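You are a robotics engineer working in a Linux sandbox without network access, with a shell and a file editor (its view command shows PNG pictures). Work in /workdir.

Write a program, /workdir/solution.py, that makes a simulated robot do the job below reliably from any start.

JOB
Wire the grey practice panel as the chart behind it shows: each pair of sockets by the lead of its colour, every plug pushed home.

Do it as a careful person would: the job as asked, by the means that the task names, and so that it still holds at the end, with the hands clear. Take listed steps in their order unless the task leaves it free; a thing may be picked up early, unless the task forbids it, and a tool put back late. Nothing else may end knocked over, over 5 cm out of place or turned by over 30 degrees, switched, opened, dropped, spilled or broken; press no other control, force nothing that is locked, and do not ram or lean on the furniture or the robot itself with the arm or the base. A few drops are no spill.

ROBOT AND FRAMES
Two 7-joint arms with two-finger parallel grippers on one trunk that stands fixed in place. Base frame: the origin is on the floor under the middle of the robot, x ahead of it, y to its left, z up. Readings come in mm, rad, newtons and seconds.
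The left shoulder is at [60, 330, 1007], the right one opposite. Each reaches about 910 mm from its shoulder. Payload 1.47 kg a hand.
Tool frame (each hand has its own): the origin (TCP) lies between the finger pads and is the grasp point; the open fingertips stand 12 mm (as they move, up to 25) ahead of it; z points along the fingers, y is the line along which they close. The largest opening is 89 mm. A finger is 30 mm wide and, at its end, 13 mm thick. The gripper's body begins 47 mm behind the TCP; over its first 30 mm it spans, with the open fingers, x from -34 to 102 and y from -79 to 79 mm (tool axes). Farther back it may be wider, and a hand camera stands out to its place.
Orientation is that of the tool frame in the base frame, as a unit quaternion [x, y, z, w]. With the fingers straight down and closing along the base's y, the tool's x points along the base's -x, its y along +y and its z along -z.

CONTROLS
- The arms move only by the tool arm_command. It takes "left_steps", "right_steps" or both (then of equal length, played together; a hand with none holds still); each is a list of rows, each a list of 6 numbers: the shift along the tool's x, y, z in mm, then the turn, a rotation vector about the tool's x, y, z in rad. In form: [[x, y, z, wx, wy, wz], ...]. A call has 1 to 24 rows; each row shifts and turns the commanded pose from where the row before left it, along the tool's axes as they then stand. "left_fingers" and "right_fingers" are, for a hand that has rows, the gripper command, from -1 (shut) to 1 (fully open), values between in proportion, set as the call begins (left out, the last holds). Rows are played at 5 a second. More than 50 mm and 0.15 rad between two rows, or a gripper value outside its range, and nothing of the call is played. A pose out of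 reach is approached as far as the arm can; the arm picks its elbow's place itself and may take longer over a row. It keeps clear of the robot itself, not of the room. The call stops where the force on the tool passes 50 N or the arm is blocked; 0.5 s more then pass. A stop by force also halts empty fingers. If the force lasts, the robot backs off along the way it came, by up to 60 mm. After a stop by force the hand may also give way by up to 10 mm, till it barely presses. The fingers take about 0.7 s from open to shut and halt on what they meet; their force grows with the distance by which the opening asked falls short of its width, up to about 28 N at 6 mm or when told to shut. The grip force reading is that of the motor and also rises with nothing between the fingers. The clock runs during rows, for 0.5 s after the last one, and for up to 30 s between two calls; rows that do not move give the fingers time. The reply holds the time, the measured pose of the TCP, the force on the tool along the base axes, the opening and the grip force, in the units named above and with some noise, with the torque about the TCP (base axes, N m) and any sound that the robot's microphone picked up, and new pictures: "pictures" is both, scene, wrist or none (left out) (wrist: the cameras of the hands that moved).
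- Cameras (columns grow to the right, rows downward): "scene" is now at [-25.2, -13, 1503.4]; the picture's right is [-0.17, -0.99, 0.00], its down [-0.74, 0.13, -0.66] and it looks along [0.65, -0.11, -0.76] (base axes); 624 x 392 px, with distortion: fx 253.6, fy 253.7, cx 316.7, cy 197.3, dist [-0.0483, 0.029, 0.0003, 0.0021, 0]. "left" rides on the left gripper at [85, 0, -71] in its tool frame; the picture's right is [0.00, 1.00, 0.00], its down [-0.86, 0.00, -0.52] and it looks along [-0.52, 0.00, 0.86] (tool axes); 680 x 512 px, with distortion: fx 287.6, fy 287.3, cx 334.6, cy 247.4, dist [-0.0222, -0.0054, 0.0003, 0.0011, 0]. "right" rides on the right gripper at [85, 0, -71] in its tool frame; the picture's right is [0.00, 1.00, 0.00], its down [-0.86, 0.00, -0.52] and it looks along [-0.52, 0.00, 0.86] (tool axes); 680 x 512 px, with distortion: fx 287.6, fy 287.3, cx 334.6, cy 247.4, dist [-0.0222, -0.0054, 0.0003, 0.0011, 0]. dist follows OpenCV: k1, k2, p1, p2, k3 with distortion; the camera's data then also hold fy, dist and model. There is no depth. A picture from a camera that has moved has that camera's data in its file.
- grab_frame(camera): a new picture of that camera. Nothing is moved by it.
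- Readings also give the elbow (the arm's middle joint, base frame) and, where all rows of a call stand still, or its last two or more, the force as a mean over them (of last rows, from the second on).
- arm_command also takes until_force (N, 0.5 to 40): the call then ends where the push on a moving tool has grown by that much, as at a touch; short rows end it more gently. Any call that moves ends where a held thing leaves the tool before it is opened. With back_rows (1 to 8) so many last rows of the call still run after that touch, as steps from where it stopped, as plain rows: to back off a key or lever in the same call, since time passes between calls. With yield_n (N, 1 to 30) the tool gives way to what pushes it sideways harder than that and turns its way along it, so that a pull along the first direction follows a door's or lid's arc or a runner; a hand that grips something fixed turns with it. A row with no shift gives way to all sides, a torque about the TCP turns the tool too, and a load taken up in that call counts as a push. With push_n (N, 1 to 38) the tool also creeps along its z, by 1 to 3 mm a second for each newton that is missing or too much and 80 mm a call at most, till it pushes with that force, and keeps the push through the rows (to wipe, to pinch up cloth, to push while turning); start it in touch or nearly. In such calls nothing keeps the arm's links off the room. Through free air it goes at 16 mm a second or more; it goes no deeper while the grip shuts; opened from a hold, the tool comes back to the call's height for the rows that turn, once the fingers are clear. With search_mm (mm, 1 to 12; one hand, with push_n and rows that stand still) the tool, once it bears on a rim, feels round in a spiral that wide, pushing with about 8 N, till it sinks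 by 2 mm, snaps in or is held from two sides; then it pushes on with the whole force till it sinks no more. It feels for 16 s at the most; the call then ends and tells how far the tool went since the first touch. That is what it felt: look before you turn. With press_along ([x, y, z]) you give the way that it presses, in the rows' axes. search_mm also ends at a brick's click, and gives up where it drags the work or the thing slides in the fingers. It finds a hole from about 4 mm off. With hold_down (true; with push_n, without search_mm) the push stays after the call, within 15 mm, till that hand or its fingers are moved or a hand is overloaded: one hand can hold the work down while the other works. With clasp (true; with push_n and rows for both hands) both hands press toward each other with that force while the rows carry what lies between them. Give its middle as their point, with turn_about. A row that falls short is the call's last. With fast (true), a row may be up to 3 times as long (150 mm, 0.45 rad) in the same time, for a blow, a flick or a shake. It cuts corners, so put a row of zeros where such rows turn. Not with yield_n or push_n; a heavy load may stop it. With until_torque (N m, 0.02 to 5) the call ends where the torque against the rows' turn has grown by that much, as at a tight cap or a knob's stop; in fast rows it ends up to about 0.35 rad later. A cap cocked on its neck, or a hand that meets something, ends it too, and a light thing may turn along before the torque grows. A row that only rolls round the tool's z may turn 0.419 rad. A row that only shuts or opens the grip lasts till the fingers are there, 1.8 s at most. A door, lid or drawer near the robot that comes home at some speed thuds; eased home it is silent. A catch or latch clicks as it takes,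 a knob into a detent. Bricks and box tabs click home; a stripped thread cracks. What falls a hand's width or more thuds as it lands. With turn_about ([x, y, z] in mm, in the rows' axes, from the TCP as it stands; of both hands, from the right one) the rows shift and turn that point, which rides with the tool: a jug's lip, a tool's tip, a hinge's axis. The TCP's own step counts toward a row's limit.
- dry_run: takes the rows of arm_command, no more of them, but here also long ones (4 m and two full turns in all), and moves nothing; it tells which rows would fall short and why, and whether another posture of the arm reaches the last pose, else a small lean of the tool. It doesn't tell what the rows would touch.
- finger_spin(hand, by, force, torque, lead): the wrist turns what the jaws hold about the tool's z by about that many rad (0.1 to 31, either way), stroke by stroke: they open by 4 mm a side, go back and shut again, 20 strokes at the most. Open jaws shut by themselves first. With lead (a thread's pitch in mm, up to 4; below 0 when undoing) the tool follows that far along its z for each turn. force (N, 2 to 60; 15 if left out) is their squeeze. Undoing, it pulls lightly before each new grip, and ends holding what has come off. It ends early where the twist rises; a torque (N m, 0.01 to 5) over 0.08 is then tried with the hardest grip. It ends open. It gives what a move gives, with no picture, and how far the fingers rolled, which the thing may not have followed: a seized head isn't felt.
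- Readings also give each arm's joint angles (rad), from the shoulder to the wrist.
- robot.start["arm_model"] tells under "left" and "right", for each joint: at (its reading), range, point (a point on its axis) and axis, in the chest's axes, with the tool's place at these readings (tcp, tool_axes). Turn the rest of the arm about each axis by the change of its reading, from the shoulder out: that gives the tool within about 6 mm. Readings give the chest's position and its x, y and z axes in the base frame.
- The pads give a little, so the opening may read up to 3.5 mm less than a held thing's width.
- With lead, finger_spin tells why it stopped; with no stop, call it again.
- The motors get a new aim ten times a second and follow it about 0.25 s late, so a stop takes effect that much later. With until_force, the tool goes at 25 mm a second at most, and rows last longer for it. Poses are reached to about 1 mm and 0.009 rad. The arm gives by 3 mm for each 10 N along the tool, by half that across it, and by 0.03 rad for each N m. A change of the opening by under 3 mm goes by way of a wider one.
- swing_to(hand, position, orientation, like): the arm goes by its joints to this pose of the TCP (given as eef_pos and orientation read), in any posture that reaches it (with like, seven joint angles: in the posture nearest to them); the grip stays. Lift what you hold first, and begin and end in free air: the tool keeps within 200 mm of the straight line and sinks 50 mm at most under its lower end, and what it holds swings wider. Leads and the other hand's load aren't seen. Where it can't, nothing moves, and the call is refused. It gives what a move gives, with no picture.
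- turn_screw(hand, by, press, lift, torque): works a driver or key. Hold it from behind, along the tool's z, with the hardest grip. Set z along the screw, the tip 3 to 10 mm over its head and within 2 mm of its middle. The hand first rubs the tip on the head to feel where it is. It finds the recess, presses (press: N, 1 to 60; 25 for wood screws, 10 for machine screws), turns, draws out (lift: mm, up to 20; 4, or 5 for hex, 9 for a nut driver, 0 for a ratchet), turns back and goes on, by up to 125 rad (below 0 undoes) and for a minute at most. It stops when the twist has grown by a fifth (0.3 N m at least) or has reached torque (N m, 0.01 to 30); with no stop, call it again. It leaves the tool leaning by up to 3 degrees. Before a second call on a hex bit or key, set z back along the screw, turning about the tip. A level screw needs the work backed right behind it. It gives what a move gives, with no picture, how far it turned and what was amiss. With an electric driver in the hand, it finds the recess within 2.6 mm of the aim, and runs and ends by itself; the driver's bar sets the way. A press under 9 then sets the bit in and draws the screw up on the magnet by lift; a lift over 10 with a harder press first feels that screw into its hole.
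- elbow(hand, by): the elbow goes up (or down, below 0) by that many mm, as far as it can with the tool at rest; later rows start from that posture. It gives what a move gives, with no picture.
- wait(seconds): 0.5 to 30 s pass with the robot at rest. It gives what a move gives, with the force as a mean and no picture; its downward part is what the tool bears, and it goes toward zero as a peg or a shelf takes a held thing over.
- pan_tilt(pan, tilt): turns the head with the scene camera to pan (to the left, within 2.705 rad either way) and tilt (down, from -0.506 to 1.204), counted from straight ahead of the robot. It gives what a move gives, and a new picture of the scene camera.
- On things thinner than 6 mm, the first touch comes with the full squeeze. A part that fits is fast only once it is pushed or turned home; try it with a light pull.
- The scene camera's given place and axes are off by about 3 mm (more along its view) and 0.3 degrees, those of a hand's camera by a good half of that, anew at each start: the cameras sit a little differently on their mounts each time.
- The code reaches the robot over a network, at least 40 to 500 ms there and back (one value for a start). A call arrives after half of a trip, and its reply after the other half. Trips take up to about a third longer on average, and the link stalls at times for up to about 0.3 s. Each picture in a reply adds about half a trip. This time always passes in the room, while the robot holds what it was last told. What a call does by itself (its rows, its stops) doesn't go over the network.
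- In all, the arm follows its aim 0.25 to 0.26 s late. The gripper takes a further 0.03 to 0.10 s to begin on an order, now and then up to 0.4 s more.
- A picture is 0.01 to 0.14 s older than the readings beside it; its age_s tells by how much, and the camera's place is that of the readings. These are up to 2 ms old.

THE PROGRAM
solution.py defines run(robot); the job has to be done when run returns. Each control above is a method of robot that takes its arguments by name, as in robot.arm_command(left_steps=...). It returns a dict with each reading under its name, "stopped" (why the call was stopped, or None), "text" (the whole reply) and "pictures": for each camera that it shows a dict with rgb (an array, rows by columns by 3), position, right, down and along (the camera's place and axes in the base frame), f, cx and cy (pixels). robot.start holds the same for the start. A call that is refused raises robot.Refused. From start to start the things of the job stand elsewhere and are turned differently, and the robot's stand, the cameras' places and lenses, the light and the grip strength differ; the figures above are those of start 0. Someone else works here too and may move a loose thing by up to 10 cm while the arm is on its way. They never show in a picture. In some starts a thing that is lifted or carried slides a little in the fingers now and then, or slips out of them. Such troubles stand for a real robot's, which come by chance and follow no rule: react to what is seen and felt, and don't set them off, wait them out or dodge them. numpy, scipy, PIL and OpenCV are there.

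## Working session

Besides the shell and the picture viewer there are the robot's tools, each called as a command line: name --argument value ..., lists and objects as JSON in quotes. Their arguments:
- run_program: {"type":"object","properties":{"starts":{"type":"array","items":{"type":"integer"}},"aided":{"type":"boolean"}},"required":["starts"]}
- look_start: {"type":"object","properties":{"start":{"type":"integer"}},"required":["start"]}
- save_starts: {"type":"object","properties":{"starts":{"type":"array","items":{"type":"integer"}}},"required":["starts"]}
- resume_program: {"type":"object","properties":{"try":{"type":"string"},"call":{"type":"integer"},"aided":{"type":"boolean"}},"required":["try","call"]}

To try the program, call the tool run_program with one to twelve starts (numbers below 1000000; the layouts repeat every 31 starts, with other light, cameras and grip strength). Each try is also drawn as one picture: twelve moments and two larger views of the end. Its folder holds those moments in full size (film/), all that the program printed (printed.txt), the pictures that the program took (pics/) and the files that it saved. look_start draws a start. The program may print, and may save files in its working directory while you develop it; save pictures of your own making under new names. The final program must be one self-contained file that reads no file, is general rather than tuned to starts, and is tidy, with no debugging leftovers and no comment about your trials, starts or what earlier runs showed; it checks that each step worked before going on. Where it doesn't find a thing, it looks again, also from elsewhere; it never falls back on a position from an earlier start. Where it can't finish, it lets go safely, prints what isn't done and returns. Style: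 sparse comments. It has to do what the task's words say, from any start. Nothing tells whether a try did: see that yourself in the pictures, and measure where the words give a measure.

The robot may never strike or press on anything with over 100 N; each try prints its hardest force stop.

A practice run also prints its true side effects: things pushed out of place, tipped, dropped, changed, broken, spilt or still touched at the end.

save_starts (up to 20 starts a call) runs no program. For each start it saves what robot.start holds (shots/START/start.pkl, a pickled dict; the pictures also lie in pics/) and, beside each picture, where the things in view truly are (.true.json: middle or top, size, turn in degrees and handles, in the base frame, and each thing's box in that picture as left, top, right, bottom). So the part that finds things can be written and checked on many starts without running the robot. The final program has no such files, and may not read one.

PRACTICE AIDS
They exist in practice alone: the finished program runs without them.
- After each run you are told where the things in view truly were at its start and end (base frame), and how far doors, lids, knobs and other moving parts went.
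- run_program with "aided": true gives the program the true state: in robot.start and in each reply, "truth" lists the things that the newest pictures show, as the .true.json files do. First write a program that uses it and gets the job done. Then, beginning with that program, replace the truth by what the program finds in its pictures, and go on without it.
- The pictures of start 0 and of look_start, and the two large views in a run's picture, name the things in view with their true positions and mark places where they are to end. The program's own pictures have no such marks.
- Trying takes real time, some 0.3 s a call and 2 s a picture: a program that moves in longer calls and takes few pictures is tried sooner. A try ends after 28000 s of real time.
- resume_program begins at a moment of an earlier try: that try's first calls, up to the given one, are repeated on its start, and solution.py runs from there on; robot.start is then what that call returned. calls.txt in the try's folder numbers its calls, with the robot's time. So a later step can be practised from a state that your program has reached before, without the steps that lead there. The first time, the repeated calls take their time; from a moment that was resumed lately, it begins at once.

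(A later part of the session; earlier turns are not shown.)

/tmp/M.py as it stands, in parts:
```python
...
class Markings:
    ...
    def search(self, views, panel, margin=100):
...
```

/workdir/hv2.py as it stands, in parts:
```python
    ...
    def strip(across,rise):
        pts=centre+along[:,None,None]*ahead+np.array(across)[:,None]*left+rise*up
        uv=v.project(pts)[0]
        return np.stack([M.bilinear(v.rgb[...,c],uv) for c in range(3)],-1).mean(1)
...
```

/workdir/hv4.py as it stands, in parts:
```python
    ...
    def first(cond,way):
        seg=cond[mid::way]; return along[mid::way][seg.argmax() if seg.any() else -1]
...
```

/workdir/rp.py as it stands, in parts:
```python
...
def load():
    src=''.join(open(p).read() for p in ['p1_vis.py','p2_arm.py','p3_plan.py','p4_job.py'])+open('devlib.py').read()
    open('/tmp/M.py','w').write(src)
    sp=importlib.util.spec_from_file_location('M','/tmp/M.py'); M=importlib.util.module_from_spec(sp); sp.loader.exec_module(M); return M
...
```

```bash
cd /workdir && ls; ls tries 2>/dev/null | tail -15; cat nt.sh; cat ed.py; cat crop.py; ./nt.sh 019_start47 63 70 all | cut -c1-260
```

```text
bl.py
build.py
crop.py
devlib.py
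dv.py
e1.py
e2.py
e3.py
e4.py
e5.py
e6.py
ed.py
el.py
fk.py
fl.py
geo.py
holds.py
hv.py
hv2.py
hv3.py
hv4.py
hv5.py
jt.py
land.py
lay.py
lib0.py
mont.py
mp.py
nt.sh
old012
old014
old016
p1_vis.py
p2_arm.py
p3_plan.py
p4_job.py
pics
pv.py
rp.py
runs
shots
sm.py
sol016.py
solution.py
sp.py
start0
t1.py
t10.py
t11.py
t12.py
t13.py
t14.py
t15.py
t16.py
t17.py
t18.py
t19.py
t2.py
t20.py
t21.py
t22.py
t23.py
t3.py
t4.py
t5.py
t6.py
t7.py
t8.py
t9.py
tile.py
v
x_force.py
#!/bin/bash
# nt.sh run p0 p1 [all]
awk -v a=$2 -v b=$3 '{split($3,q,/[p\]]/); if (q[2]+0>=a && q[2]+0<=b) print}' runs/$1/notes.txt | grep -v -e ' dry .* every row' -e likeness | sed -e "s/{'until_force': \([0-9.]*\)}/uf\1/" -e 's/stopped in row \([0-9]*\) ([a-z]* hand): the force on the tool changed.*/STOP r\1/' -e 's/  */ /g' -e 's/ t[0-9]* p/ p/' | (if [ -z "$4" ]; then awk '!/ mv / || /STOP|stopped|heard/'; else cat; fi) | cut -c1-230
def sub(f,a,b):
    s=open(f).read(); assert s.count(a)==1,(f,a,s.count(a)); open(f,'w').write(s.replace(a,b))
def between(f,a,b,new):
    s=open(f).read(); assert s.count(a)==1,(f,a,s.count(a)); i=s.index(a); j=s.index(b,i); open(f,'w').write(s[:i]+new+s[j:])
import sys
from dv import *
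# crop.py cols scale x0 x1 y0 y1 run:p ...
cols,sc=int(sys.argv[1]),float(sys.argv[2]); x0,x1,y0,y1=map(int,sys.argv[3:7]); ims=[];names=[]
for a in sys.argv[7:]:
    r,p=a.split(':'); b,s=r.split('_'); im=loadpic(wrist(f'{b}_start{s}')[int(p)-1])['rgb'][::-1,::-1]; ims.append(im[y0:y1,x0:x1].copy()); names.append(a)
sheet(ims,cols,sc,flip=False,names=names)
[311 p63] SURVEY [634.5 93. 740. ] -3.99 seated 00:0.2/-0.3/0.80 12:0.0/-1.2/0.75 03:-0.1/-0.2/0.52 10:0.2/-0.2/0.73 01:0.1/-1.4/0.67 14:-0.2/-1.2/0.41 04:-0.1/0.1/0.84 13:-0.2/0.3/0.73
[311 p63] loose g(-28,-239,6.3 h32 t0 0.85) g(-50,-211,6.7 h33 t0 0.84)
[311 p63] order g []
[312 p63] dry left left hand would fall short: row 6, 7 (row 6: the arm is stretched; short by 15.0 mm and 0.0 rad; another posture of the arm reaches the last pose)
[313 p63] dry left left hand would fall short: row 6, 7 (row 6: the arm is stretched; short by 18.0 mm and 0.0 rad; another posture of the arm reaches the last pose)
[314 p63] mv l [518. -10.5 990. ] -4 err [-1. -0.3 0.4] 0.2 F [ 0.3 0.5 -0.5] w 0.00 
[315 p63] swung left [ 329.4 380.4 1029.9] [-0.168, -0.717, -0.014, 2.47, -0.009, 1.388, -2.274] None 6, -0.01, 1.389, -2.264]|right_elbow: [-87.8, -306.6, 1262.6]|chest position: [-0.1, -0.2, 1006.9]|chest axes: [[1.0, 0.0002, 0.
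[316 p63] MOVE green (0, 2) right direct plug 0.24 [ -35.5 -244.1 6.5] yaw 33 [(-120, -288), (-127, -215), (-136, -26)]
[317 p63] mv r [ 517.2 -143.5 930. ] 33 err [-0.3 -0.5 -1.8] 0.1 F [-0.4 -0.2 -0.8] w 20.00 
[318 p63] mv r [ 517.2 -143.5 858. ] 33 err [ 0.3 -0.5 3.4] 0.0 F [ 0.4 0. -0.3] w 20.00 
[319 p64] closer [-0.6 0. 0. ] turn 0.26 pitch 0.00 cost 0.00 0.00 entry [0. 0. 0.] exit [0. 0. 1.] z 766.00 0.80
[320 p64] mv r [ 516.6 -143.5 783. ] 33 err [ 1.7 -0.2 -0.9] -0.2 F [-0.7 -0.7 -0.4] w 20.00 uf4.0 
[321 p64] mv r [ 516.6 -143.5 783. ] 33 err [-0.6 0.8 0.7] 0.2 F [-0.4 -0.9 0. ] w 20.00 uf4.0 
[322 p64] mv r [ 516.6 -143.5 783. ] 33 err [-0.7 0.1 -1.2] -0.1 F [0.2 0.2 0. ] w 20.00 uf4.0 
[323 p64] mv r [ 516.6 -143.5 783. ] 33 err [-0.1 0.6 0.2] -0.0 F [-0.2 0.9 -0.2] w 20.00 uf4.0 
[324 p64] mv r [ 516.6 -143.5 766. ] 33 err [-0.3 -0.6 -0.6] -0.0 F [-0.3 0.4 -0.3] w 20.00 uf4.0 
[325 p64] width 12.60
[325 p64] side [ -0. -12. 0.] reach 18.90
[326 p64] mv r [ 516.3 -144. 767.9] 33 err [ 0.2 0. -0.3] 0.0 F [-1.1 -0.4 -0.2] w 12.60 
[327 p64] mv r [ 516.6 -143.5 858. ] 33 err [ 0.3 -0.6 -1.4] -0.0 F [ 0. 0.7 -0.5] w 12.60 uf4.0 
[328 p64] mv r [ 492.8 -141.8 858. ] 33 err [-0.2 -0.5 0.3] -0.1 F [ 0.3 -0.8 0. ] w 12.60 uf4.0 
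[329 p64] mv r [ 429.7 -182. 890. ] 33 err [ 1.2 0.6 -0.2] 0.2 F [-0.1 0.6 0.2] w 12.60 uf4.0 
[330 p64] mv r [ 429.7 -182. 1112. ] 33 err [-2.6 0.7 1.1] 0.2 F [ 0. 0.1 -0.6] w 12.60 uf4.0 
[331 p64] mv r [ 420.4 -216.1 1112. ] -4 err [2.5 0. 0.1] -0.1 F [-0.6 -0.5 -1.3] w 12.60 uf4.0 
[332 p64] mv r [ 428. -108.1 1112. ] -4 err [-0.9 -1.5 -0.5] -0.0 F [ 0.7 -0.3 -0.7] w 12.60 uf4.0 
[333 p64] mv r [ 428. -108.1 1077. ] -4 err [ 1. 1. -0.1] -0.0 F [-0.9 -0.3 -0.4] w 12.60 uf4.0 
[334 p64] mv r [431.1 80.3 890. ] -4 err [ 3. -1.3 0.5] -0.0 F [ 1.2 -0.2 1.1] w 12.60 uf4.0 
[335 p64] mv r [524.4 88.7 858. ] -4 err [-1.2 -1.6 -0.2] -0.0 F [ 0.2 -0.6 0.1] w 12.60 uf4.0 
[336 p64] mv r [525.2 100.6 788.9] -4 err [ -2.1 -13.5 69. ] -0.0 F [0. 0.2 0. ] w 12.60 uf4.0 
[337 p64] mv r [525.2 100.6 788.9] -4 err [ -0.5 -13.3 59.9] -0.0 F [-0.7 -0.1 -0.4] w 12.60 uf4.0 
[338 p64] mv r [525.2 100.6 788.9] -4 err [ 0.2 -13.3 56.1] -0.5 F [-1.6 -0.4 0. ] w 12.60 uf4.0 
[339 p64] mv r [525.2 100.6 788.9] -4 err [ 0.2 -13.3 53.1] -0.5 F [-0.5 0.5 -1.1] w 12.60 uf4.0 
[341 p65] hold [ 0.9 -0.6 2.5] rims 3 [0. 0. 0.]
[342 p65] mv r [524.4 100.7 787.4] -4 err [ 1.2 -13.3 51.2] -0.5 F [ 0. 0.4 -0.3] w 12.60 uf4.0 
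[343 p65] mv r [524.4 100.7 787.4] -4 err [ 1.9 -12.7 45.9] -1.1 F [-0.3 0.3 -0.1] w 12.60 uf4.0 
[344 p65] mv r [524.4 100.7 787.4] -4 err [ 1.8 -12.9 41.3] -1.1 F [0.3 0.4 0.3] w 12.60 uf4.0 
[346 p65] mv r [559.3 98.3 787.4] -4 err [-10.4 -13.4 22.5] -2.2 F [-12.3 3. 6. ] w 12.60 13.00 
[346 p65] push -2.57 [ 25.6 -14.1 22.5]
[348 p66] hold None rims 6 [0. 0. 0.]
[349 p66] mv r [524.4 100.7 787.4] -4 err [ 25.2 -16.5 20.7] -2.2 F [-9.7 3.4 3.7] w 12.60 
[351 p67] hold None rims 5 [0. 0. 0.]
[351 p67] spot [-154.1 -1.2 0. ] -3.96
[352 p67] mv r [415.8 107.1 858. ] -4 err [133.9 -22.9 -50.5] -2.3 F [-8.1 1.7 6.1] w 12.60 uf7.0 
[353 p67] mv r [549.7 84.2 766. ] -6 err [ 0.1 0. 41. ] 0.1 F [-9.8 0.1 8.1] w 12.60 uf4.0 
[353 p67] FAILED
[355 p67] mv r [549.5 84.3 930. ] -6 err [ 0. -0.1 -122.6] 0.0 F [-0.4 -0.1 0.1] w 19.40 uf4.0 
[358 p67] mv r [534.9 85.8 807. ] -6 err [14.7 -2.3 0.4] 0.2 F [-2.1 -0.1 -0.3] w 27.60 uf4.0 
[359 p67] mv r [549.6 83.5 930. ] -6 err [ -0.1 -0.3 -119.4] -0.4 F [-4. 0.5 -1.1] w 27.60 uf4.5 
[362 p67] mv r [548.2 69.3 807. ] -6 err [0.4 0.4 1.2] 0.2 F [-3.1 0.3 0. ] w 35.60 uf4.0 STOP r2
[363 p67] mv r [548.6 69.7 930. ] -6 err [ 0.1 -0.5 -30.9] -0.6 F [ 1. 0. -0.2] w 35.60 uf5.0 
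[365 p67] mv r [548.6 69.2 990. ] -7 err [ 1. -0.9 -85.5] -0.5 F [0.2 0.2 0.8] w 0.20 
[366 p67] swung right [ 329.8 -380.2 1030.3] [-0.187, -0.712, 0.002, 2.466, 0.003, 1.391, -2.283] None 02, 2.466, 0.003, 1.391, -2.283]|right_elbow: [-89.1, -301.2, 1263.1]|chest position: [0.0, -0.2, 1006.9]|chest axes: [[1.0, 0.
[367 p67] mv r [347.7 5.4 960. ] -4 err [ 1.7 0.3 -1.9] 0.1 F [ 0.2 0.6 -0.1] w 0.20 
[369 p68] mv r [361.6 204.9 960. ] -4 err [-0.6 -1.5 -1. ] -0.2 F [0.2 0.4 0.1] w 0.20 
[371 p69] mv r [524.2 93.4 960. ] -4 err [2.8 0.9 3.1] -0.0 F [ 0.4 -0.4 0.3] w 0.20 
[372 p70] SURVEY [633. 92. 740.] -4.09 seated 00:-0.2/0.3/0.82 12:-0.0/-2.1/0.57 03:-0.2/1.0/0.53 10:0.0/-2.1/0.52 01:0.2/0.3/0.72 14:0.3/-1.1/0.59 04:1.0/-0.6/0.82 13:0.3/-0.7/0.73
[372 p70] loose g(-187,-192,6.8 h-95 t0 0.82) g(-28,-10,20.5 h10 t-12 0.69)
[372 p70] PUSH AGAIN (0, 4) 0.12 [-8. 0. 0.]
[373 p70] mv r [528.4 -32.9 930. ] -4 err [-2.8 -0.4 -0.6] 0.1 F [ 0.3 0. -0.5] w 19.90 
[374 p70] mv r [528.4 -32.9 806.5] -4 err [ 1.2 2.7 -0.8] 0.1 F [-0.1 0.3 -0.7] w 19.90 uf4.0 
[375 p70] mv r [528.4 -32.9 806.5] -4 err [ 0.2 -0.7 0.8] -0.3 F [-0.4 0.1 0.2] w 19.90 uf4.0 
[376 p70] mv r [528.4 -32.9 806.5] -4 err [-0.6 -1.3 -1.2] 0.1 F [ 0.2 -0.3 -0.4] w 19.90 uf4.0 
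[377 p70] mv r [528.4 -32.9 806.5] -4 err [-0.2 0.2 0.4] 0.2 F [-0.4 0.1 -0.1] w 19.90 uf4.0 
[378 p70] mv r [536.3 -33.5 789.5] -4 err [-0.4 0.8 0. ] -0.3 F [-0.8 0.6 0.6] w 19.90 uf4.0 
[379 p70] width 12.90
[380 p70] mv r [549.4 -33.8 789.5] -4 err [-13.3 0.9 -0.2] 0.5 F [-0.4 2.3 -0.1] w 12.90 13.00 STOP r5
[380 p70] push 1.28 [ 0.2 -0.1 -0.2]
[382 p70] mv r [536.4 -34.2 930. ] -4 err [ 1.5 0.7 -0.2] -0.1 F [-0.6 0.5 -0.1] w 19.60 uf4.0 
[384 p70] mv r [411.4 7.6 960. ] -4 err [-0.5 -0.4 -0.5] 0.3 F [-0.2 -0. 0.2] w 0.00 
```

```bash
cd /workdir && cat jt.py; python3 jt.py 019_start47 right 314 368; python3 - <<'E'
import pickle
calls,keep=pickle.load(open('runs/019_start47/log.pkl','rb'))
print(calls[335][2]['text'])
print(calls[364][2]['text'])
for k in keep:
    if k[0]=='start': print(k[3]['arm_model']['right'])
E
```

```text
import sys,pickle,numpy as np
from scipy.spatial.transform import Rotation as R
run=sys.argv[1]; side=sys.argv[2]; a,b=int(sys.argv[3]),int(sys.argv[4])
calls,keep=pickle.load(open(f'runs/{run}/log.pkl','rb'))
last=None
for i,(n,k,r) in enumerate(calls):
    if a<=i<=b and side+'_joint angles' in r:
        j=r[side+'_joint angles']
        if last is None or np.abs(np.array(j)-last).max()>.25:
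            ax=R.from_quat(r[side+'_orientation']).as_matrix()
            yaw=np.degrees(np.arctan2(ax[1,1],ax[0,1]))-90
            print(i+1,n[:5],np.round(r[side+'_eef_pos']),round((yaw+180)%360-180),np.round(r[side+'_elbow']),np.round(j,2))
            last=np.array(j)
if len(sys.argv)>5:
    m=keep[0][3]['arm_model']
    import pprint; pprint.pprint(m)
315 swing [ 330. -380. 1030.] -60 [ -88. -307. 1263.] [-0.16 -0.71 -0.02  2.47 -0.01  1.39 -2.26]
317 arm_c [ 517. -144.  928.] 33 [ 263. -486. 1154.] [ 2.28 -1.06 -1.43  1.93 -1.05  1.51 -2.62]
320 arm_c [ 518. -144.  782.] 33 [ 288. -489. 1105.] [ 2.34 -1.2  -1.72  2.04 -1.29  1.29 -2.55]
329 arm_c [ 431. -181.  890.] 33 [ 212. -547. 1147.] [ 1.99 -1.12 -1.32  2.32 -1.08  1.44 -2.53]
330 arm_c [ 427. -181. 1113.] 33 [ 197. -499. 1211.] [ 2.05 -0.91 -0.96  1.83 -0.74  1.85 -2.64]
331 arm_c [ 423. -216. 1112.] -4 [ 151. -512. 1225.] [ 1.84 -0.85 -0.92  1.89 -0.66  1.79 -2.12]
332 arm_c [ 427. -110. 1112.] -4 [ 178. -441. 1255.] [ 2.11 -0.64 -1.11  1.76 -0.56  1.68 -2.04]
334 arm_c [434.  79. 890.] -4 [ 282. -312. 1204.] [ 3.   -0.77 -1.89  1.76 -0.79  1.21 -1.74]
335 arm_c [523.  87. 858.] -4 [ 349. -300. 1068.] [ 3.06 -1.36 -1.55  1.4  -1.37  1.62 -1.74]
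366 swing [ 330. -380. 1030.] -60 [ -89. -301. 1263.] [-0.19 -0.71  0.    2.47  0.    1.39 -2.28]
367 arm_c [349.   6. 958.] -4 [  22. -300. 1300.] [ 0.16 -0.24  0.76  2.31 -0.08  0.87 -2.11]
369 arm_c [361. 203. 959.] -4 [ 197. -204. 1238.] [ 0.52  0.55  0.81  1.52 -0.69  1.23 -1.58]
time_s: 812.9
left_eef_pos: [329.8, 380.1, 1030.1]
left_orientation: [-0.498, 0.867, -0.001, 0.001]
left_ft_force: [0.0, 0.1, 0.1]
left_ft_torque: [0.03, 0.03, -0.02]
left_grip_width: 0.0
left_grip_force: 16.1
left_joint angles: [-0.187, -0.716, 0.0, 2.468, 0.002, 1.388, -2.283]
left_elbow: [-90.0, 303.7, 1263.0]
right_eef_pos: [523.1, 87.1, 857.9]
right_orientation: [0.035, 0.999, 0.001, 0.002]
right_ft_force: [0.0, 0.2, 0.0]
right_ft_torque: [-0.02, -0.01, 0.01]
right_grip_width: 12.6
right_grip_force: 20.2
right_joint angles: [3.061, -1.356, -1.552, 1.403, -1.367, 1.621, -1.74]
right_elbow: [348.8, -299.7, 1067.5]
right hand out of reach, approached as far as the arm can: row 1 (row 1: joint 1 at its end (1 is at the shoulder); short by 35.0 mm and 0.017 rad)
right joints allow a turn about the tool's z of: [4.712, -1.222]
chest position: [0.0, -0.2, 1006.9]
chest axes: [[1.0, 0.0, 0.0], [0.0, 1.0, 0.0], [0.0, 0.0, 1.0]]
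head pan, tilt: [0.129, 0.935]
time_s: 851.9
left_eef_pos: [329.8, 380.1, 1030.1]
left_orientation: [-0.498, 0.867, -0.001, 0.001]
left_ft_force: [0.6, 0.4, 0.0]
left_ft_torque: [-0.05, 0.02, -0.02]
left_grip_width: 0.0
left_grip_force: 16.6
left_joint angles: [-0.185, -0.716, 0.0, 2.468, 0.002, 1.388, -2.283]
left_elbow: [-90.0, 303.7, 1263.0]
right_eef_pos: [549.6, 68.3, 904.5]
right_orientation: [0.061, 0.998, 0.001, 0.005]
right_ft_force: [0.2, 0.2, 0.8]
right_ft_torque: [0.02, -0.01, 0.02]
right_grip_width: 0.2
right_grip_force: 16.5
right_joint angles: [3.061, -1.211, -1.62, 1.309, -1.222, 1.614, -1.792]
right_elbow: [339.0, -300.1, 1106.6]
right hand out of reach, approached as far as the arm can: row 1 (row 1: joint 1 at its end (1 is at the shoulder); short by 17.0 mm and 0.0 rad)
right joints allow a turn about the tool's z of: [4.712, -1.222]
chest position: [0.0, -0.2, 1006.9]
chest axes: [[1.0, 0.0, 0.0], [0.0, 1.0, 0.0], [0.0, 0.0, 1.0]]
head pan, tilt: [0.129, 0.935]
{'at': [0.65624, -0.16842, 0.01484, 1.6797, 0.00244, 1.63014, -2.47086], 'range': [[-3.05433, 3.05433], [-2.02458, 2.05949], [-3.05433, 3.05433], [-0.05236, 3.15905], [-3.05433, 3.05433], [-1.65806, 3.10669], [-3.05433, 3.05433]], 'point': [[60.0, -330.0, 0.0], [60.0, -330.0, 0.0], [21.1, -360.0, 288.9], [61.6, -327.8, 297.7], [325.6, -117.9, 395.4], [325.6, -117.9, 395.4], [385.2, -70.6, 298.4]], 'axis': [[0.0, 0.0, 1.0], [-0.6102, 0.7923, 0.0], [-0.1328, -0.1023, 0.9858], [-0.6217, 0.7833, -0.0025], [0.7818, 0.6207, 0.0595], [-0.6218, 0.7832, -0.0001], [0.0001, 0.0, -1.0]], 'slides': [False, False, False, False, False, False, False], 'tcp': [385.2, -70.6, 148.6], 'tool_axes': [[-1.0, -0.0003, -0.0001], [-0.0003, 1.0, 0.0], [0.0001, 0.0, -1.0]]}
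```

```bash
cd /workdir && ls runs | sed 's/_.*//' | uniq -c | tail -8; cat > t24.py <<'E'
import sys,glob,pickle,re,numpy as np
from collections import Counter
for b in sys.argv[1:]:
  for d in sorted(glob.glob(f'runs/{b}_start*')):
    try: calls,keep=pickle.load(open(d+'/log.pkl','rb'))
    except Exception: continue
    c=Counter(); first={}
    mx={'left':0,'right':0}
    for i,(n,k,r) in enumerate(calls):
        if n=='dry_run': continue
        for s in mx:
            if s+'_joint angles' in r: mx[s]=max(mx[s],abs(r[s+'_joint angles'][0]))
        for l in r['text'].split('\n'):
            if 'out of reach' in l:
                m=re.search(r'\(row \d+: ([^;(]*).*short by ([\d.]+) mm and ([\d.]+) rad',l)
                key=l[0]+' '+(m.group(1).strip() if m else l[:80])
                c[key]+=1; first.setdefault(key,(i+1,m and m.group(2),m and m.group(3)))
    print(d[5:],{k:round(v,2) for k,v in mx.items()},{k:(v,first[k]) for k,v in c.items()})
E
python3 t24.py 016 017 018 019
```

```text
     12 012
     12 013
     12 014
      3 015
     12 016
      1 017
      2 018
     12 019
016_start31 {'left': 3.05, 'right': 2.32} {'l left hand out of reach, approached as far as the arm can: row 1': (28, (3, None, None)), 'r joint 7 at its end': (7, (6, '15.0', '0.087')), 'l the arm is stretched': (50, (95, '17.0', '0.035')), 'l joint 7 at its end': (1, (127, '7.0', '0.017')), 'l the arm would meet the other arm': (5, (535, '39.0', '0.0'))}
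016_start33 {'left': 0.86, 'right': 2.85} {'l left hand out of reach, approached as far as the arm can: row 1': (3, (1, None, None)), 'r right hand out of reach, approached as far as the arm can: row 1': (2, (19, None, None))}
016_start34 {'left': 1.17, 'right': 3.02} {'r right hand out of reach, approached as far as the arm can: row 1': (8, (17, None, None)), 'l the arm is stretched': (1, (32, '16.0', '0.035')), 'l left hand out of reach, approached as far as the arm can: row 1': (1, (70, None, None)), 'r joint 3, 7 at its end': (2, (510, '7.0', '0.035'))}
016_start35 {'left': 0.98, 'right': 2.97} {'l left hand out of reach, approached as far as the arm can: row 1': (3, (3, None, None)), 'r right hand out of reach, approached as far as the arm can: row 1': (4, (20, None, None)), 'l the arm is stretched': (1, (337, '35.0', '0.0'))}
016_start37 {'left': 0.85, 'right': 2.15} {'l left hand out of reach, approached as far as the arm can: row 1': (2, (4, None, None)), 'r right hand out of reach, approached as far as the arm can: row 1': (1, (18, None, None))}
016_start41 {'left': 0.8, 'right': 2.99} {'l left hand out of reach, approached as far as the arm can: row 1': (1, (3, None, None)), 'r right hand out of reach, approached as far as the arm can: row 1': (2, (17, None, None)), 'l the arm is stretched': (1, (359, '21.0', '0.0'))}
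016_start43 {'left': 3.01, 'right': 2.9} {'l the arm is stretched': (3, (31, '14.0', '0.035')), 'l left hand out of reach, approached as far as the arm can: row 1': (2, (35, None, None)), 'r right hand out of reach, approached as far as the arm can: row 1': (2, (212, None, None))}
016_start45 {'left': 2.92, 'right': 3.04} {'l left hand out of reach, approached as far as the arm can: row 1': (5, (1, None, None)), 'r right hand out of reach, approached as far as the arm can: row 1': (3, (19, None, None)), 'r the arm is stretched': (1, (161, '17.0', '0.035')), 'l the arm is stretched': (1, (338, '16.0', '0.035'))}
016_start46 {'left': 3.06, 'right': 1.13} {'l left hand out of reach, approached as far as the arm can: row 1': (3, (2, None, None)), 'r right hand out of reach, approached as far as the arm can: row 1': (1, (17, None, None)), 'r the arm is stretched': (1, (154, '36.0', '0.0'))}
016_start49 {'left': 2.96, 'right': 3.04} {'l left hand out of reach, approached as far as the arm can: row 1': (3, (3, None, None)), 'r right hand out of reach, approached as far as the arm can: row 1': (3, (19, None, None))}
016_start50 {'left': 2.91, 'right': 3.01} {'l left hand out of reach, approached as far as the arm can: row 1': (5, (1, None, None)), 'r right hand out of reach, approached as far as the arm can: row 1': (3, (19, None, None)), 'r the arm is stretched': (2, (119, '19.0', '0.052'))}
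016_start60 {'left': 3.01, 'right': 2.94} {'l left hand out of reach, approached as far as the arm can: row 1': (3, (3, None, None)), 'r right hand out of reach, approached as far as the arm can: row 1': (3, (18, None, None))}
018_start31 {'left': 0.72, 'right': 2.96} {'r joint 3, 7 at its end': (2, (103, '4.0', '0.035'))}
018_start34 {'left': 0.85, 'right': 2.4} {'l the arm is stretched': (2, (29, '14.0', '0.035'))}
019_start31 {'left': 0.73, 'right': 2.92} {'r the arm is stretched': (1, (214, '11.0', '0.0'))}
019_start32 {'left': 2.85, 'right': 2.89} {}
019_start34 {'left': 0.85, 'right': 2.99} {'l the arm is stretched': (1, (29, '15.0', '0.035')), 'r joint 3, 7 at its end': (5, (79, '3.0', '0.035'))}
019_start36 {'left': 2.26, 'right': 1.15} {}
019_start38 {'left': 1.9, 'right': 1.97} {'l the arm is stretched': (2, (268, '36.0', '0.0'))}
019_start39 {'left': 2.54, 'right': 1.01} {'l the arm is stretched': (2, (63, '12.0', '0.0'))}
019_start42 {'left': 0.89, 'right': 2.28} {'l the arm would meet the other arm': (1, (74, '17.0', '0.0')), 'l the arm is stretched': (1, (76, '10.0', '0.017'))}
019_start44 {'left': 0.8, 'right': 2.37} {'l the arm is stretched': (3, (29, '15.0', '0.035'))}
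019_start47 {'left': 2.51, 'right': 3.06} {'r joint 1 at its end': (15, (336, '35.0', '0.017'))}
019_start48 {'left': 2.9, 'right': 2.05} {'l joint 3, 7 at its end': (5, (230, '5.0', '0.035'))}
019_start51 {'left': 0.75, 'right': 2.78} {'l the arm is stretched': (5, (33, '6.0', '0.0'))}
019_start52 {'left': 2.62, 'right': 2.47} {'r the arm is stretched': (4, (174, '14.0', '0.035'))}
```

```bash
cd /workdir && ./nt.sh 019_start36 63 82 | grep -v -e ' mv ' | cut -c1-150 | head -50; echo; ./nt.sh 019_start51 48 66 | grep -v -e ' mv ' | cut -c1-150 | head -50
```

```text
[327 p63] closer [-0.1 0. 0. ] turn -0.10 pitch 0.00 cost 0.00 0.00 entry [0. 0. 0.] exit [0. 0. 1.] z 766.00 0.81
[331 p63] width 12.80
[331 p63] side [ 0. -16. 0.] reach 19.20
[344 p64] hold [-1.4 -0.4 1. ] rims 7 [0. 0. 0.]
[346 p64] push 16.82 [ 6.2 0.1 -0.3]
[349 p65] hold [-1.6 -0.9 2.5] rims 7 [0. 0. 0.]
[351 p65] push 7.86 [15.1 -1.6 -1.8]
[353 p66] hold [-1.6 -0.5 3.6] rims 10 [0. 0. 0.]
[356 p67] hold [-1.4 -0.9 1.7] rims 6 [0. 0. 0.]
[359 p67] push 16.74 [ 6.3 -0.6 -0.5]
[362 p68] hold [-1.6 -0.5 -5.7] rims 5 [0. 0. 0.]
[364 p68] push 16.17 [ 6.8 0.1 -0.7]
[367 p69] hold [-1.1 -0.6 3.2] rims 19 [0.1 0. 0. ]
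[370 p69] push 15.30 [ 7.7 -0.3 0.1]
[373 p70] hold [-1.1 -0.5 1.7] rims 17 [ 0.3 -0.3 0. ]
[375 p70] push 16.62 [ 6.4 -0.3 0.3]
[376 p70] spot [-166.5 59.8 0. ] 0.48
[378 p70] FAILED
[387 p73] SURVEY [623. -28.8 740. ] 0.51 seated 00:nan/-0.2/0.75 12:-0.3/-1.4/0.69 03:-0.3/-0.7/0.54 10:-0.0/-0.9/0.68 01:0.0/-1.1/0.68 14:0.2/-1.2/0.
[387 p73] loose g(-159,55,7.2 h6 t-8 0.84) g(-185,170,5.9 h38 t0 0.79)
[387 p73] order g []
[388 p73] MOVE green (0, 2) left direct plug 0.01 [-167.8 54.9 8.5] yaw 6 [(-172, 58), (-127, 215), (-137, 26)]
[391 p74] closer [ 0. -0. 0.] turn -0.17 pitch -9.10 cost 0.00 0.00 entry [0. 0. 0.] exit [0. 0. 1.] z 768.06 0.85
[394 p74] width 12.70
[394 p74] side [ -0. -12. 0.] reach 20.03
[406 p75] hold [ 0.1 -0.4 0.6] rims 10 [0. 0. 0.]
[407 p75] push 1.64 [21.4 0.5 -2.1]
[409 p76] hold [ 0.4 -1.1 3.2] rims 24 [ 0.2 -0.4 0. ]
[412 p76] push 2.66 [1.7 0.1 0. ]
[421 p79] SURVEY [623.2 -29.4 740. ] 0.49 seated 00:-0.3/-0.3/0.86 12:-0.0/-1.5/0.73 03:0.3/-0.5/0.67 10:-0.4/0.1/0.59 01:0.0/-0.3/0.82 14:0.5/-1.0/0.
[421 p79] loose g(-182,181,6.0 h92 t-1 0.79)
[421 p79] order g []
[422 p79] MOVE green (1, 1) left direct plug 0.19 [-182.5 172.9 6.5] yaw 93 []
[425 p80] closer [0.2 0.1 0. ] turn 0.16 pitch 0.00 cost 0.00 0.00 entry [0. 0. 0.] exit [0. 0. 1.] z 766.00 0.76
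[429 p80] width 12.90
[429 p80] side [0. 0. 0.] reach 19.80
[436 p81] hold [ 1.6 -1. 0. ] rims 9 [0. 0. 0.]
[438 p81] push 0.26 [22.7 0.8 -1.4]

[266 p48] closer [-0. 0.2 0. ] turn 0.19 pitch 0.00 cost 0.00 0.00 entry [0. 0. 0.] exit [0. 0. 1.] z 766.00 0.83
[270 p48] width 12.90
[270 p48] side [ -0. -16. 0.] reach 18.60
[283 p49] hold [ 2.9 -0.2 4. ] rims 19 [0.5 0.6 0. ]
[287 p49] push 17.00 [ 6. -0.7 -2.1]
[290 p50] hold [3.4 0.1 2.8] rims 25 [1.1 0.5 0. ]
[293 p50] push 6.76 [16.2 -1.9 0.4]
[295 p51] hold [ 2.6 -0.5 4.7] rims 25 [0.8 0.4 0. ]
[298 p52] hold [ 2.6 -0.6 2.8] rims 16 [0.5 0.5 0. ]
[300 p52] push 15.72 [7.3 0.8 0. ]
[303 p53] hold [2.9 0.2 2.8] rims 15 [0. 0. 0.]
[305 p53] push 5.75 [17.2 0.4 -2. ]
[307 p54] hold [ 2.9 -0.2 4.7] rims 28 [0.7 0.5 0. ]
[310 p55] hold [ 3.4 -0.3 2.5] rims 21 [0.7 0.4 0. ]
[314 p55] push 16.81 [ 6.2 -0.3 -1.1]
[317 p56] hold [3.6 0.2 2.5] rims 20 [0.7 0.7 0. ]
[320 p56] push 16.82 [ 6.2 -0. -1. ]
[321 p56] spot [-165.7 72.2 0. ] -3.33
[323 p56] FAILED
[332 p59] SURVEY [685.5 -75.1 740. ] -3.38 seated 00:nan/0.0/0.71 12:-0.2/-1.0/0.71 03:-0.1/-0.3/0.77 10:-0.1/-1.0/0.62 01:0.2/0.4/0.57 14:0.5/-2.1/0.
[332 p59] loose g(-198,158,5.8 h43 t0 0.85) g(-150,70,6.6 h14 t-6 0.80) b(-21,215,5.9 h17 t0 0.90) b(-33,248,6.0 h17 t0 0.85)
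[332 p59] order gb []
[333 p59] MOVE green (0, 2) left direct plug 0.13 [-159. 67.9 7.6] yaw 15 [(-174, 33), (-137, 215), (-147, 26)]
[336 p60] closer [0.1 0.1 0. ] turn -0.11 pitch -6.69 cost 0.00 0.00 entry [0. 0. 0.] exit [0. 0. 1.] z 767.58 0.82
[342 p60] width 12.80
[342 p60] side [ -0. -12. 0.] reach 21.06
[355 p61] hold [-0.4 0.3 1. ] rims 19 [0.1 0.3 0. ]
[358 p61] push -0.23 [23.2 0.2 -1.9]
[367 p64] SURVEY [685.7 -75.6 740. ] -3.35 seated 00:-0.1/-0.2/0.81 12:-0.1/-0.7/0.75 03:0.1/-0.5/0.79 10:-0.5/1.5/0.52 01:0.1/0.1/0.59 14:0.5/-0.9/0.
[367 p64] loose g(-193,180,5.8 h93 t0 0.79) b(-33,248,5.8 h17 t0 0.90) b(-21,216,6.2 h17 t0 0.88)
[367 p64] order gb []
[368 p64] MOVE green (1, 1) left direct plug 0.45 [-192.1 172.1 6.5] yaw 93 []
[371 p65] closer [-0.1 0.1 0. ] turn -0.05 pitch 0.00 cost 0.15 0.15 entry [0. 0. 0.] exit [0. 0. 1.] z 768.80 0.80
[375 p65] width 13.00
[375 p65] side [0. 0. 0.] reach 22.40
[381 p66] hold [ 0.1 0.7 -0.1] rims 53 [0.2 0.8 0. ]
[382 p66] push -0.26 [23.3 0.4 -1.6]
```

```bash
cd /workdir && ./nt.sh 019_start36 63 70 all | cut -c1-170 | tail -42; python3 crop.py 4 1.6 190 490 130 400 019_36:64 019_36:65 019_36:66 019_36:68 019_51:49 019_51:50 019_51:51 019_51:54
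```

```text
[340 p63] mv l [514.1 -45.6 858. ] 0 err [ 0.3 0.9 -0.5] -0.1 F [0.5 0.9 0.1] w 12.80 uf4.0 
[341 p63] mv l [514. -29.6 789.2] 0 err [ 0.5 -1.2 0.3] 0.1 F [ 0.6 -0.4 -0.1] w 12.80 uf4.0 
[342 p63] mv l [514. -29.6 789.2] 0 err [ 0.5 -0.3 0.4] 0.1 F [ 0.6 -1.2 -0.4] w 12.80 uf4.0 
[344 p64] hold [-1.4 -0.4 1. ] rims 7 [0. 0. 0.]
[345 p64] mv l [515.4 -29.6 789.2] 0 err [-0.8 0.2 0.5] 0.1 F [ 0. -0.9 -1. ] w 12.80 uf4.0 
[346 p64] mv l [550.4 -29.3 789.2] 0 err [-28.8 -0.2 -0.3] 0.1 F [-1.1 0.1 -0.1] w 12.80 13.00 STOP r8
[346 p64] push 16.82 [ 6.2 0.1 -0.3]
[347 p64] mv l [515.4 -29.6 789.2] 0 err [1. 0.5 1.9] -0.3 F [ 0.1 -0.6 -0.2] w 12.80 
[349 p65] hold [-1.6 -0.9 2.5] rims 7 [0. 0. 0.]
[350 p65] mv l [515.6 -27.3 787.7] 0 err [-0. -0.3 -0.4] 0.1 F [-0.7 0.1 0. ] w 12.80 uf4.0 
[351 p65] mv l [550.6 -27. 787.7] 0 err [-19.8 -1.8 -1.8] -0.2 F [ 1. -2.8 -3. ] w 12.80 13.00 STOP r13
[351 p65] push 7.86 [15.1 -1.6 -1.8]
[353 p66] hold [-1.6 -0.5 3.6] rims 10 [0. 0. 0.]
[354 p66] mv l [515.6 -27.3 787.7] 0 err [0.4 1.3 1.5] 0.3 F [ 0.1 -0.4 -0.8] w 12.80 
[356 p67] hold [-1.4 -0.9 1.7] rims 6 [0. 0. 0.]
[357 p67] mv l [515.4 -31.9 788.5] 0 err [-0.5 0.9 -0.4] -0.2 F [ 0.2 -0.2 -1.1] w 12.80 uf4.0 
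[358 p67] mv l [515.4 -31.9 788.5] 0 err [-0.3 -0.8 0.1] -0.2 F [-0.2 -0.7 -0.3] w 12.80 uf4.0 
[359 p67] mv l [550.4 -31.6 788.5] 0 err [-28.7 -0.9 -0.5] 0.1 F [-1.6 0.7 0. ] w 12.80 13.00 STOP r9
[359 p67] push 16.74 [ 6.3 -0.6 -0.5]
[360 p67] mv l [515.4 -31.9 788.5] 0 err [ 1.1 -0.3 1.5] 0.1 F [ 0.4 -0.2 0. ] w 12.80 
[362 p68] hold [-1.6 -0.5 -5.7] rims 5 [0. 0. 0.]
[363 p68] mv l [513.4 -29.6 794.5] 0 err [ 0.4 -0.1 -0.8] -0.2 F [ 0.5 0.4 -0.3] w 12.80 uf4.0 
[364 p68] mv l [548.4 -29.4 794.5] 0 err [-28.2 -0.1 -0.7] 0.0 F [-1.6 0.5 -0.7] w 12.80 13.00 STOP r9
[364 p68] push 16.17 [ 6.8 0.1 -0.7]
[365 p68] mv l [513.4 -29.6 794.5] 0 err [0.3 0.4 0.3] 0.1 F [ 0.9 -0.2 0. ] w 12.80 
[367 p69] hold [-1.1 -0.6 3.2] rims 19 [0.1 0. 0. ]
[368 p69] mv l [516.2 -29. 786.7] 0 err [0.7 0.1 1. ] 0.1 F [-0.4 -0.1 -0.1] w 12.80 uf4.0 
[369 p69] mv l [516.2 -29. 786.7] 0 err [-0.4 0.2 -0.4] -0.2 F [-0.2 -0.4 0.9] w 12.80 uf4.0 
[370 p69] mv l [551.2 -28.7 786.7] 0 err [-27.3 -0.5 0.1] -0.1 F [-1.1 0.3 3.2] w 12.80 13.00 STOP r9
[370 p69] push 15.30 [ 7.7 -0.3 0.1]
[371 p69] mv l [516.2 -29. 786.7] 0 err [-0.2 -0.2 -1. ] -0.1 F [ 0.4 -0.2 -0.1] w 12.80 
[373 p70] hold [-1.1 -0.5 1.7] rims 17 [ 0.3 -0.3 0. ]
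[374 p70] mv l [515.5 -29.4 783.5] 0 err [ 0.4 0.4 -0.2] -0.1 F [-0.5 0.9 -0.4] w 12.80 uf4.0 
[375 p70] mv l [550.5 -29.1 783.5] 0 err [-28.6 -0.5 0.3] 0.0 F [-2.6 -0.2 1.3] w 12.80 13.00 STOP r8
[375 p70] push 16.62 [ 6.4 -0.3 0.3]
[376 p70] mv l [515.5 -29.4 783.5] 0 err [0.8 1. 0.2] -0.1 F [0.4 0.1 0. ] w 12.80 
[376 p70] spot [-166.5 59.8 0. ] 0.48
[377 p70] mv l [391.6 29.2 858. ] 0 err [-0.7 0.1 -1.1] 0.2 F [-0.3 0. -0.6] w 12.80 uf7.0 
[378 p70] mv l [390.9 29.3 766. ] 1 err [-0.3 -1. 0.2] 0.0 F [0.6 0.5 0. ] w 12.80 uf4.0 
[378 p70] FAILED
[380 p70] mv l [390.4 28.2 930. ] 1 err [-0.7 1. 0.7] 0.0 F [ 0. -1. -0.1] w 19.70 uf4.0 
[382 p70] mv l [342.5 98.5 960. ] 0 err [ 1.2 -0.6 -0.3] 0.1 F [-0.2 0.2 -0.1] w 0.00 
```

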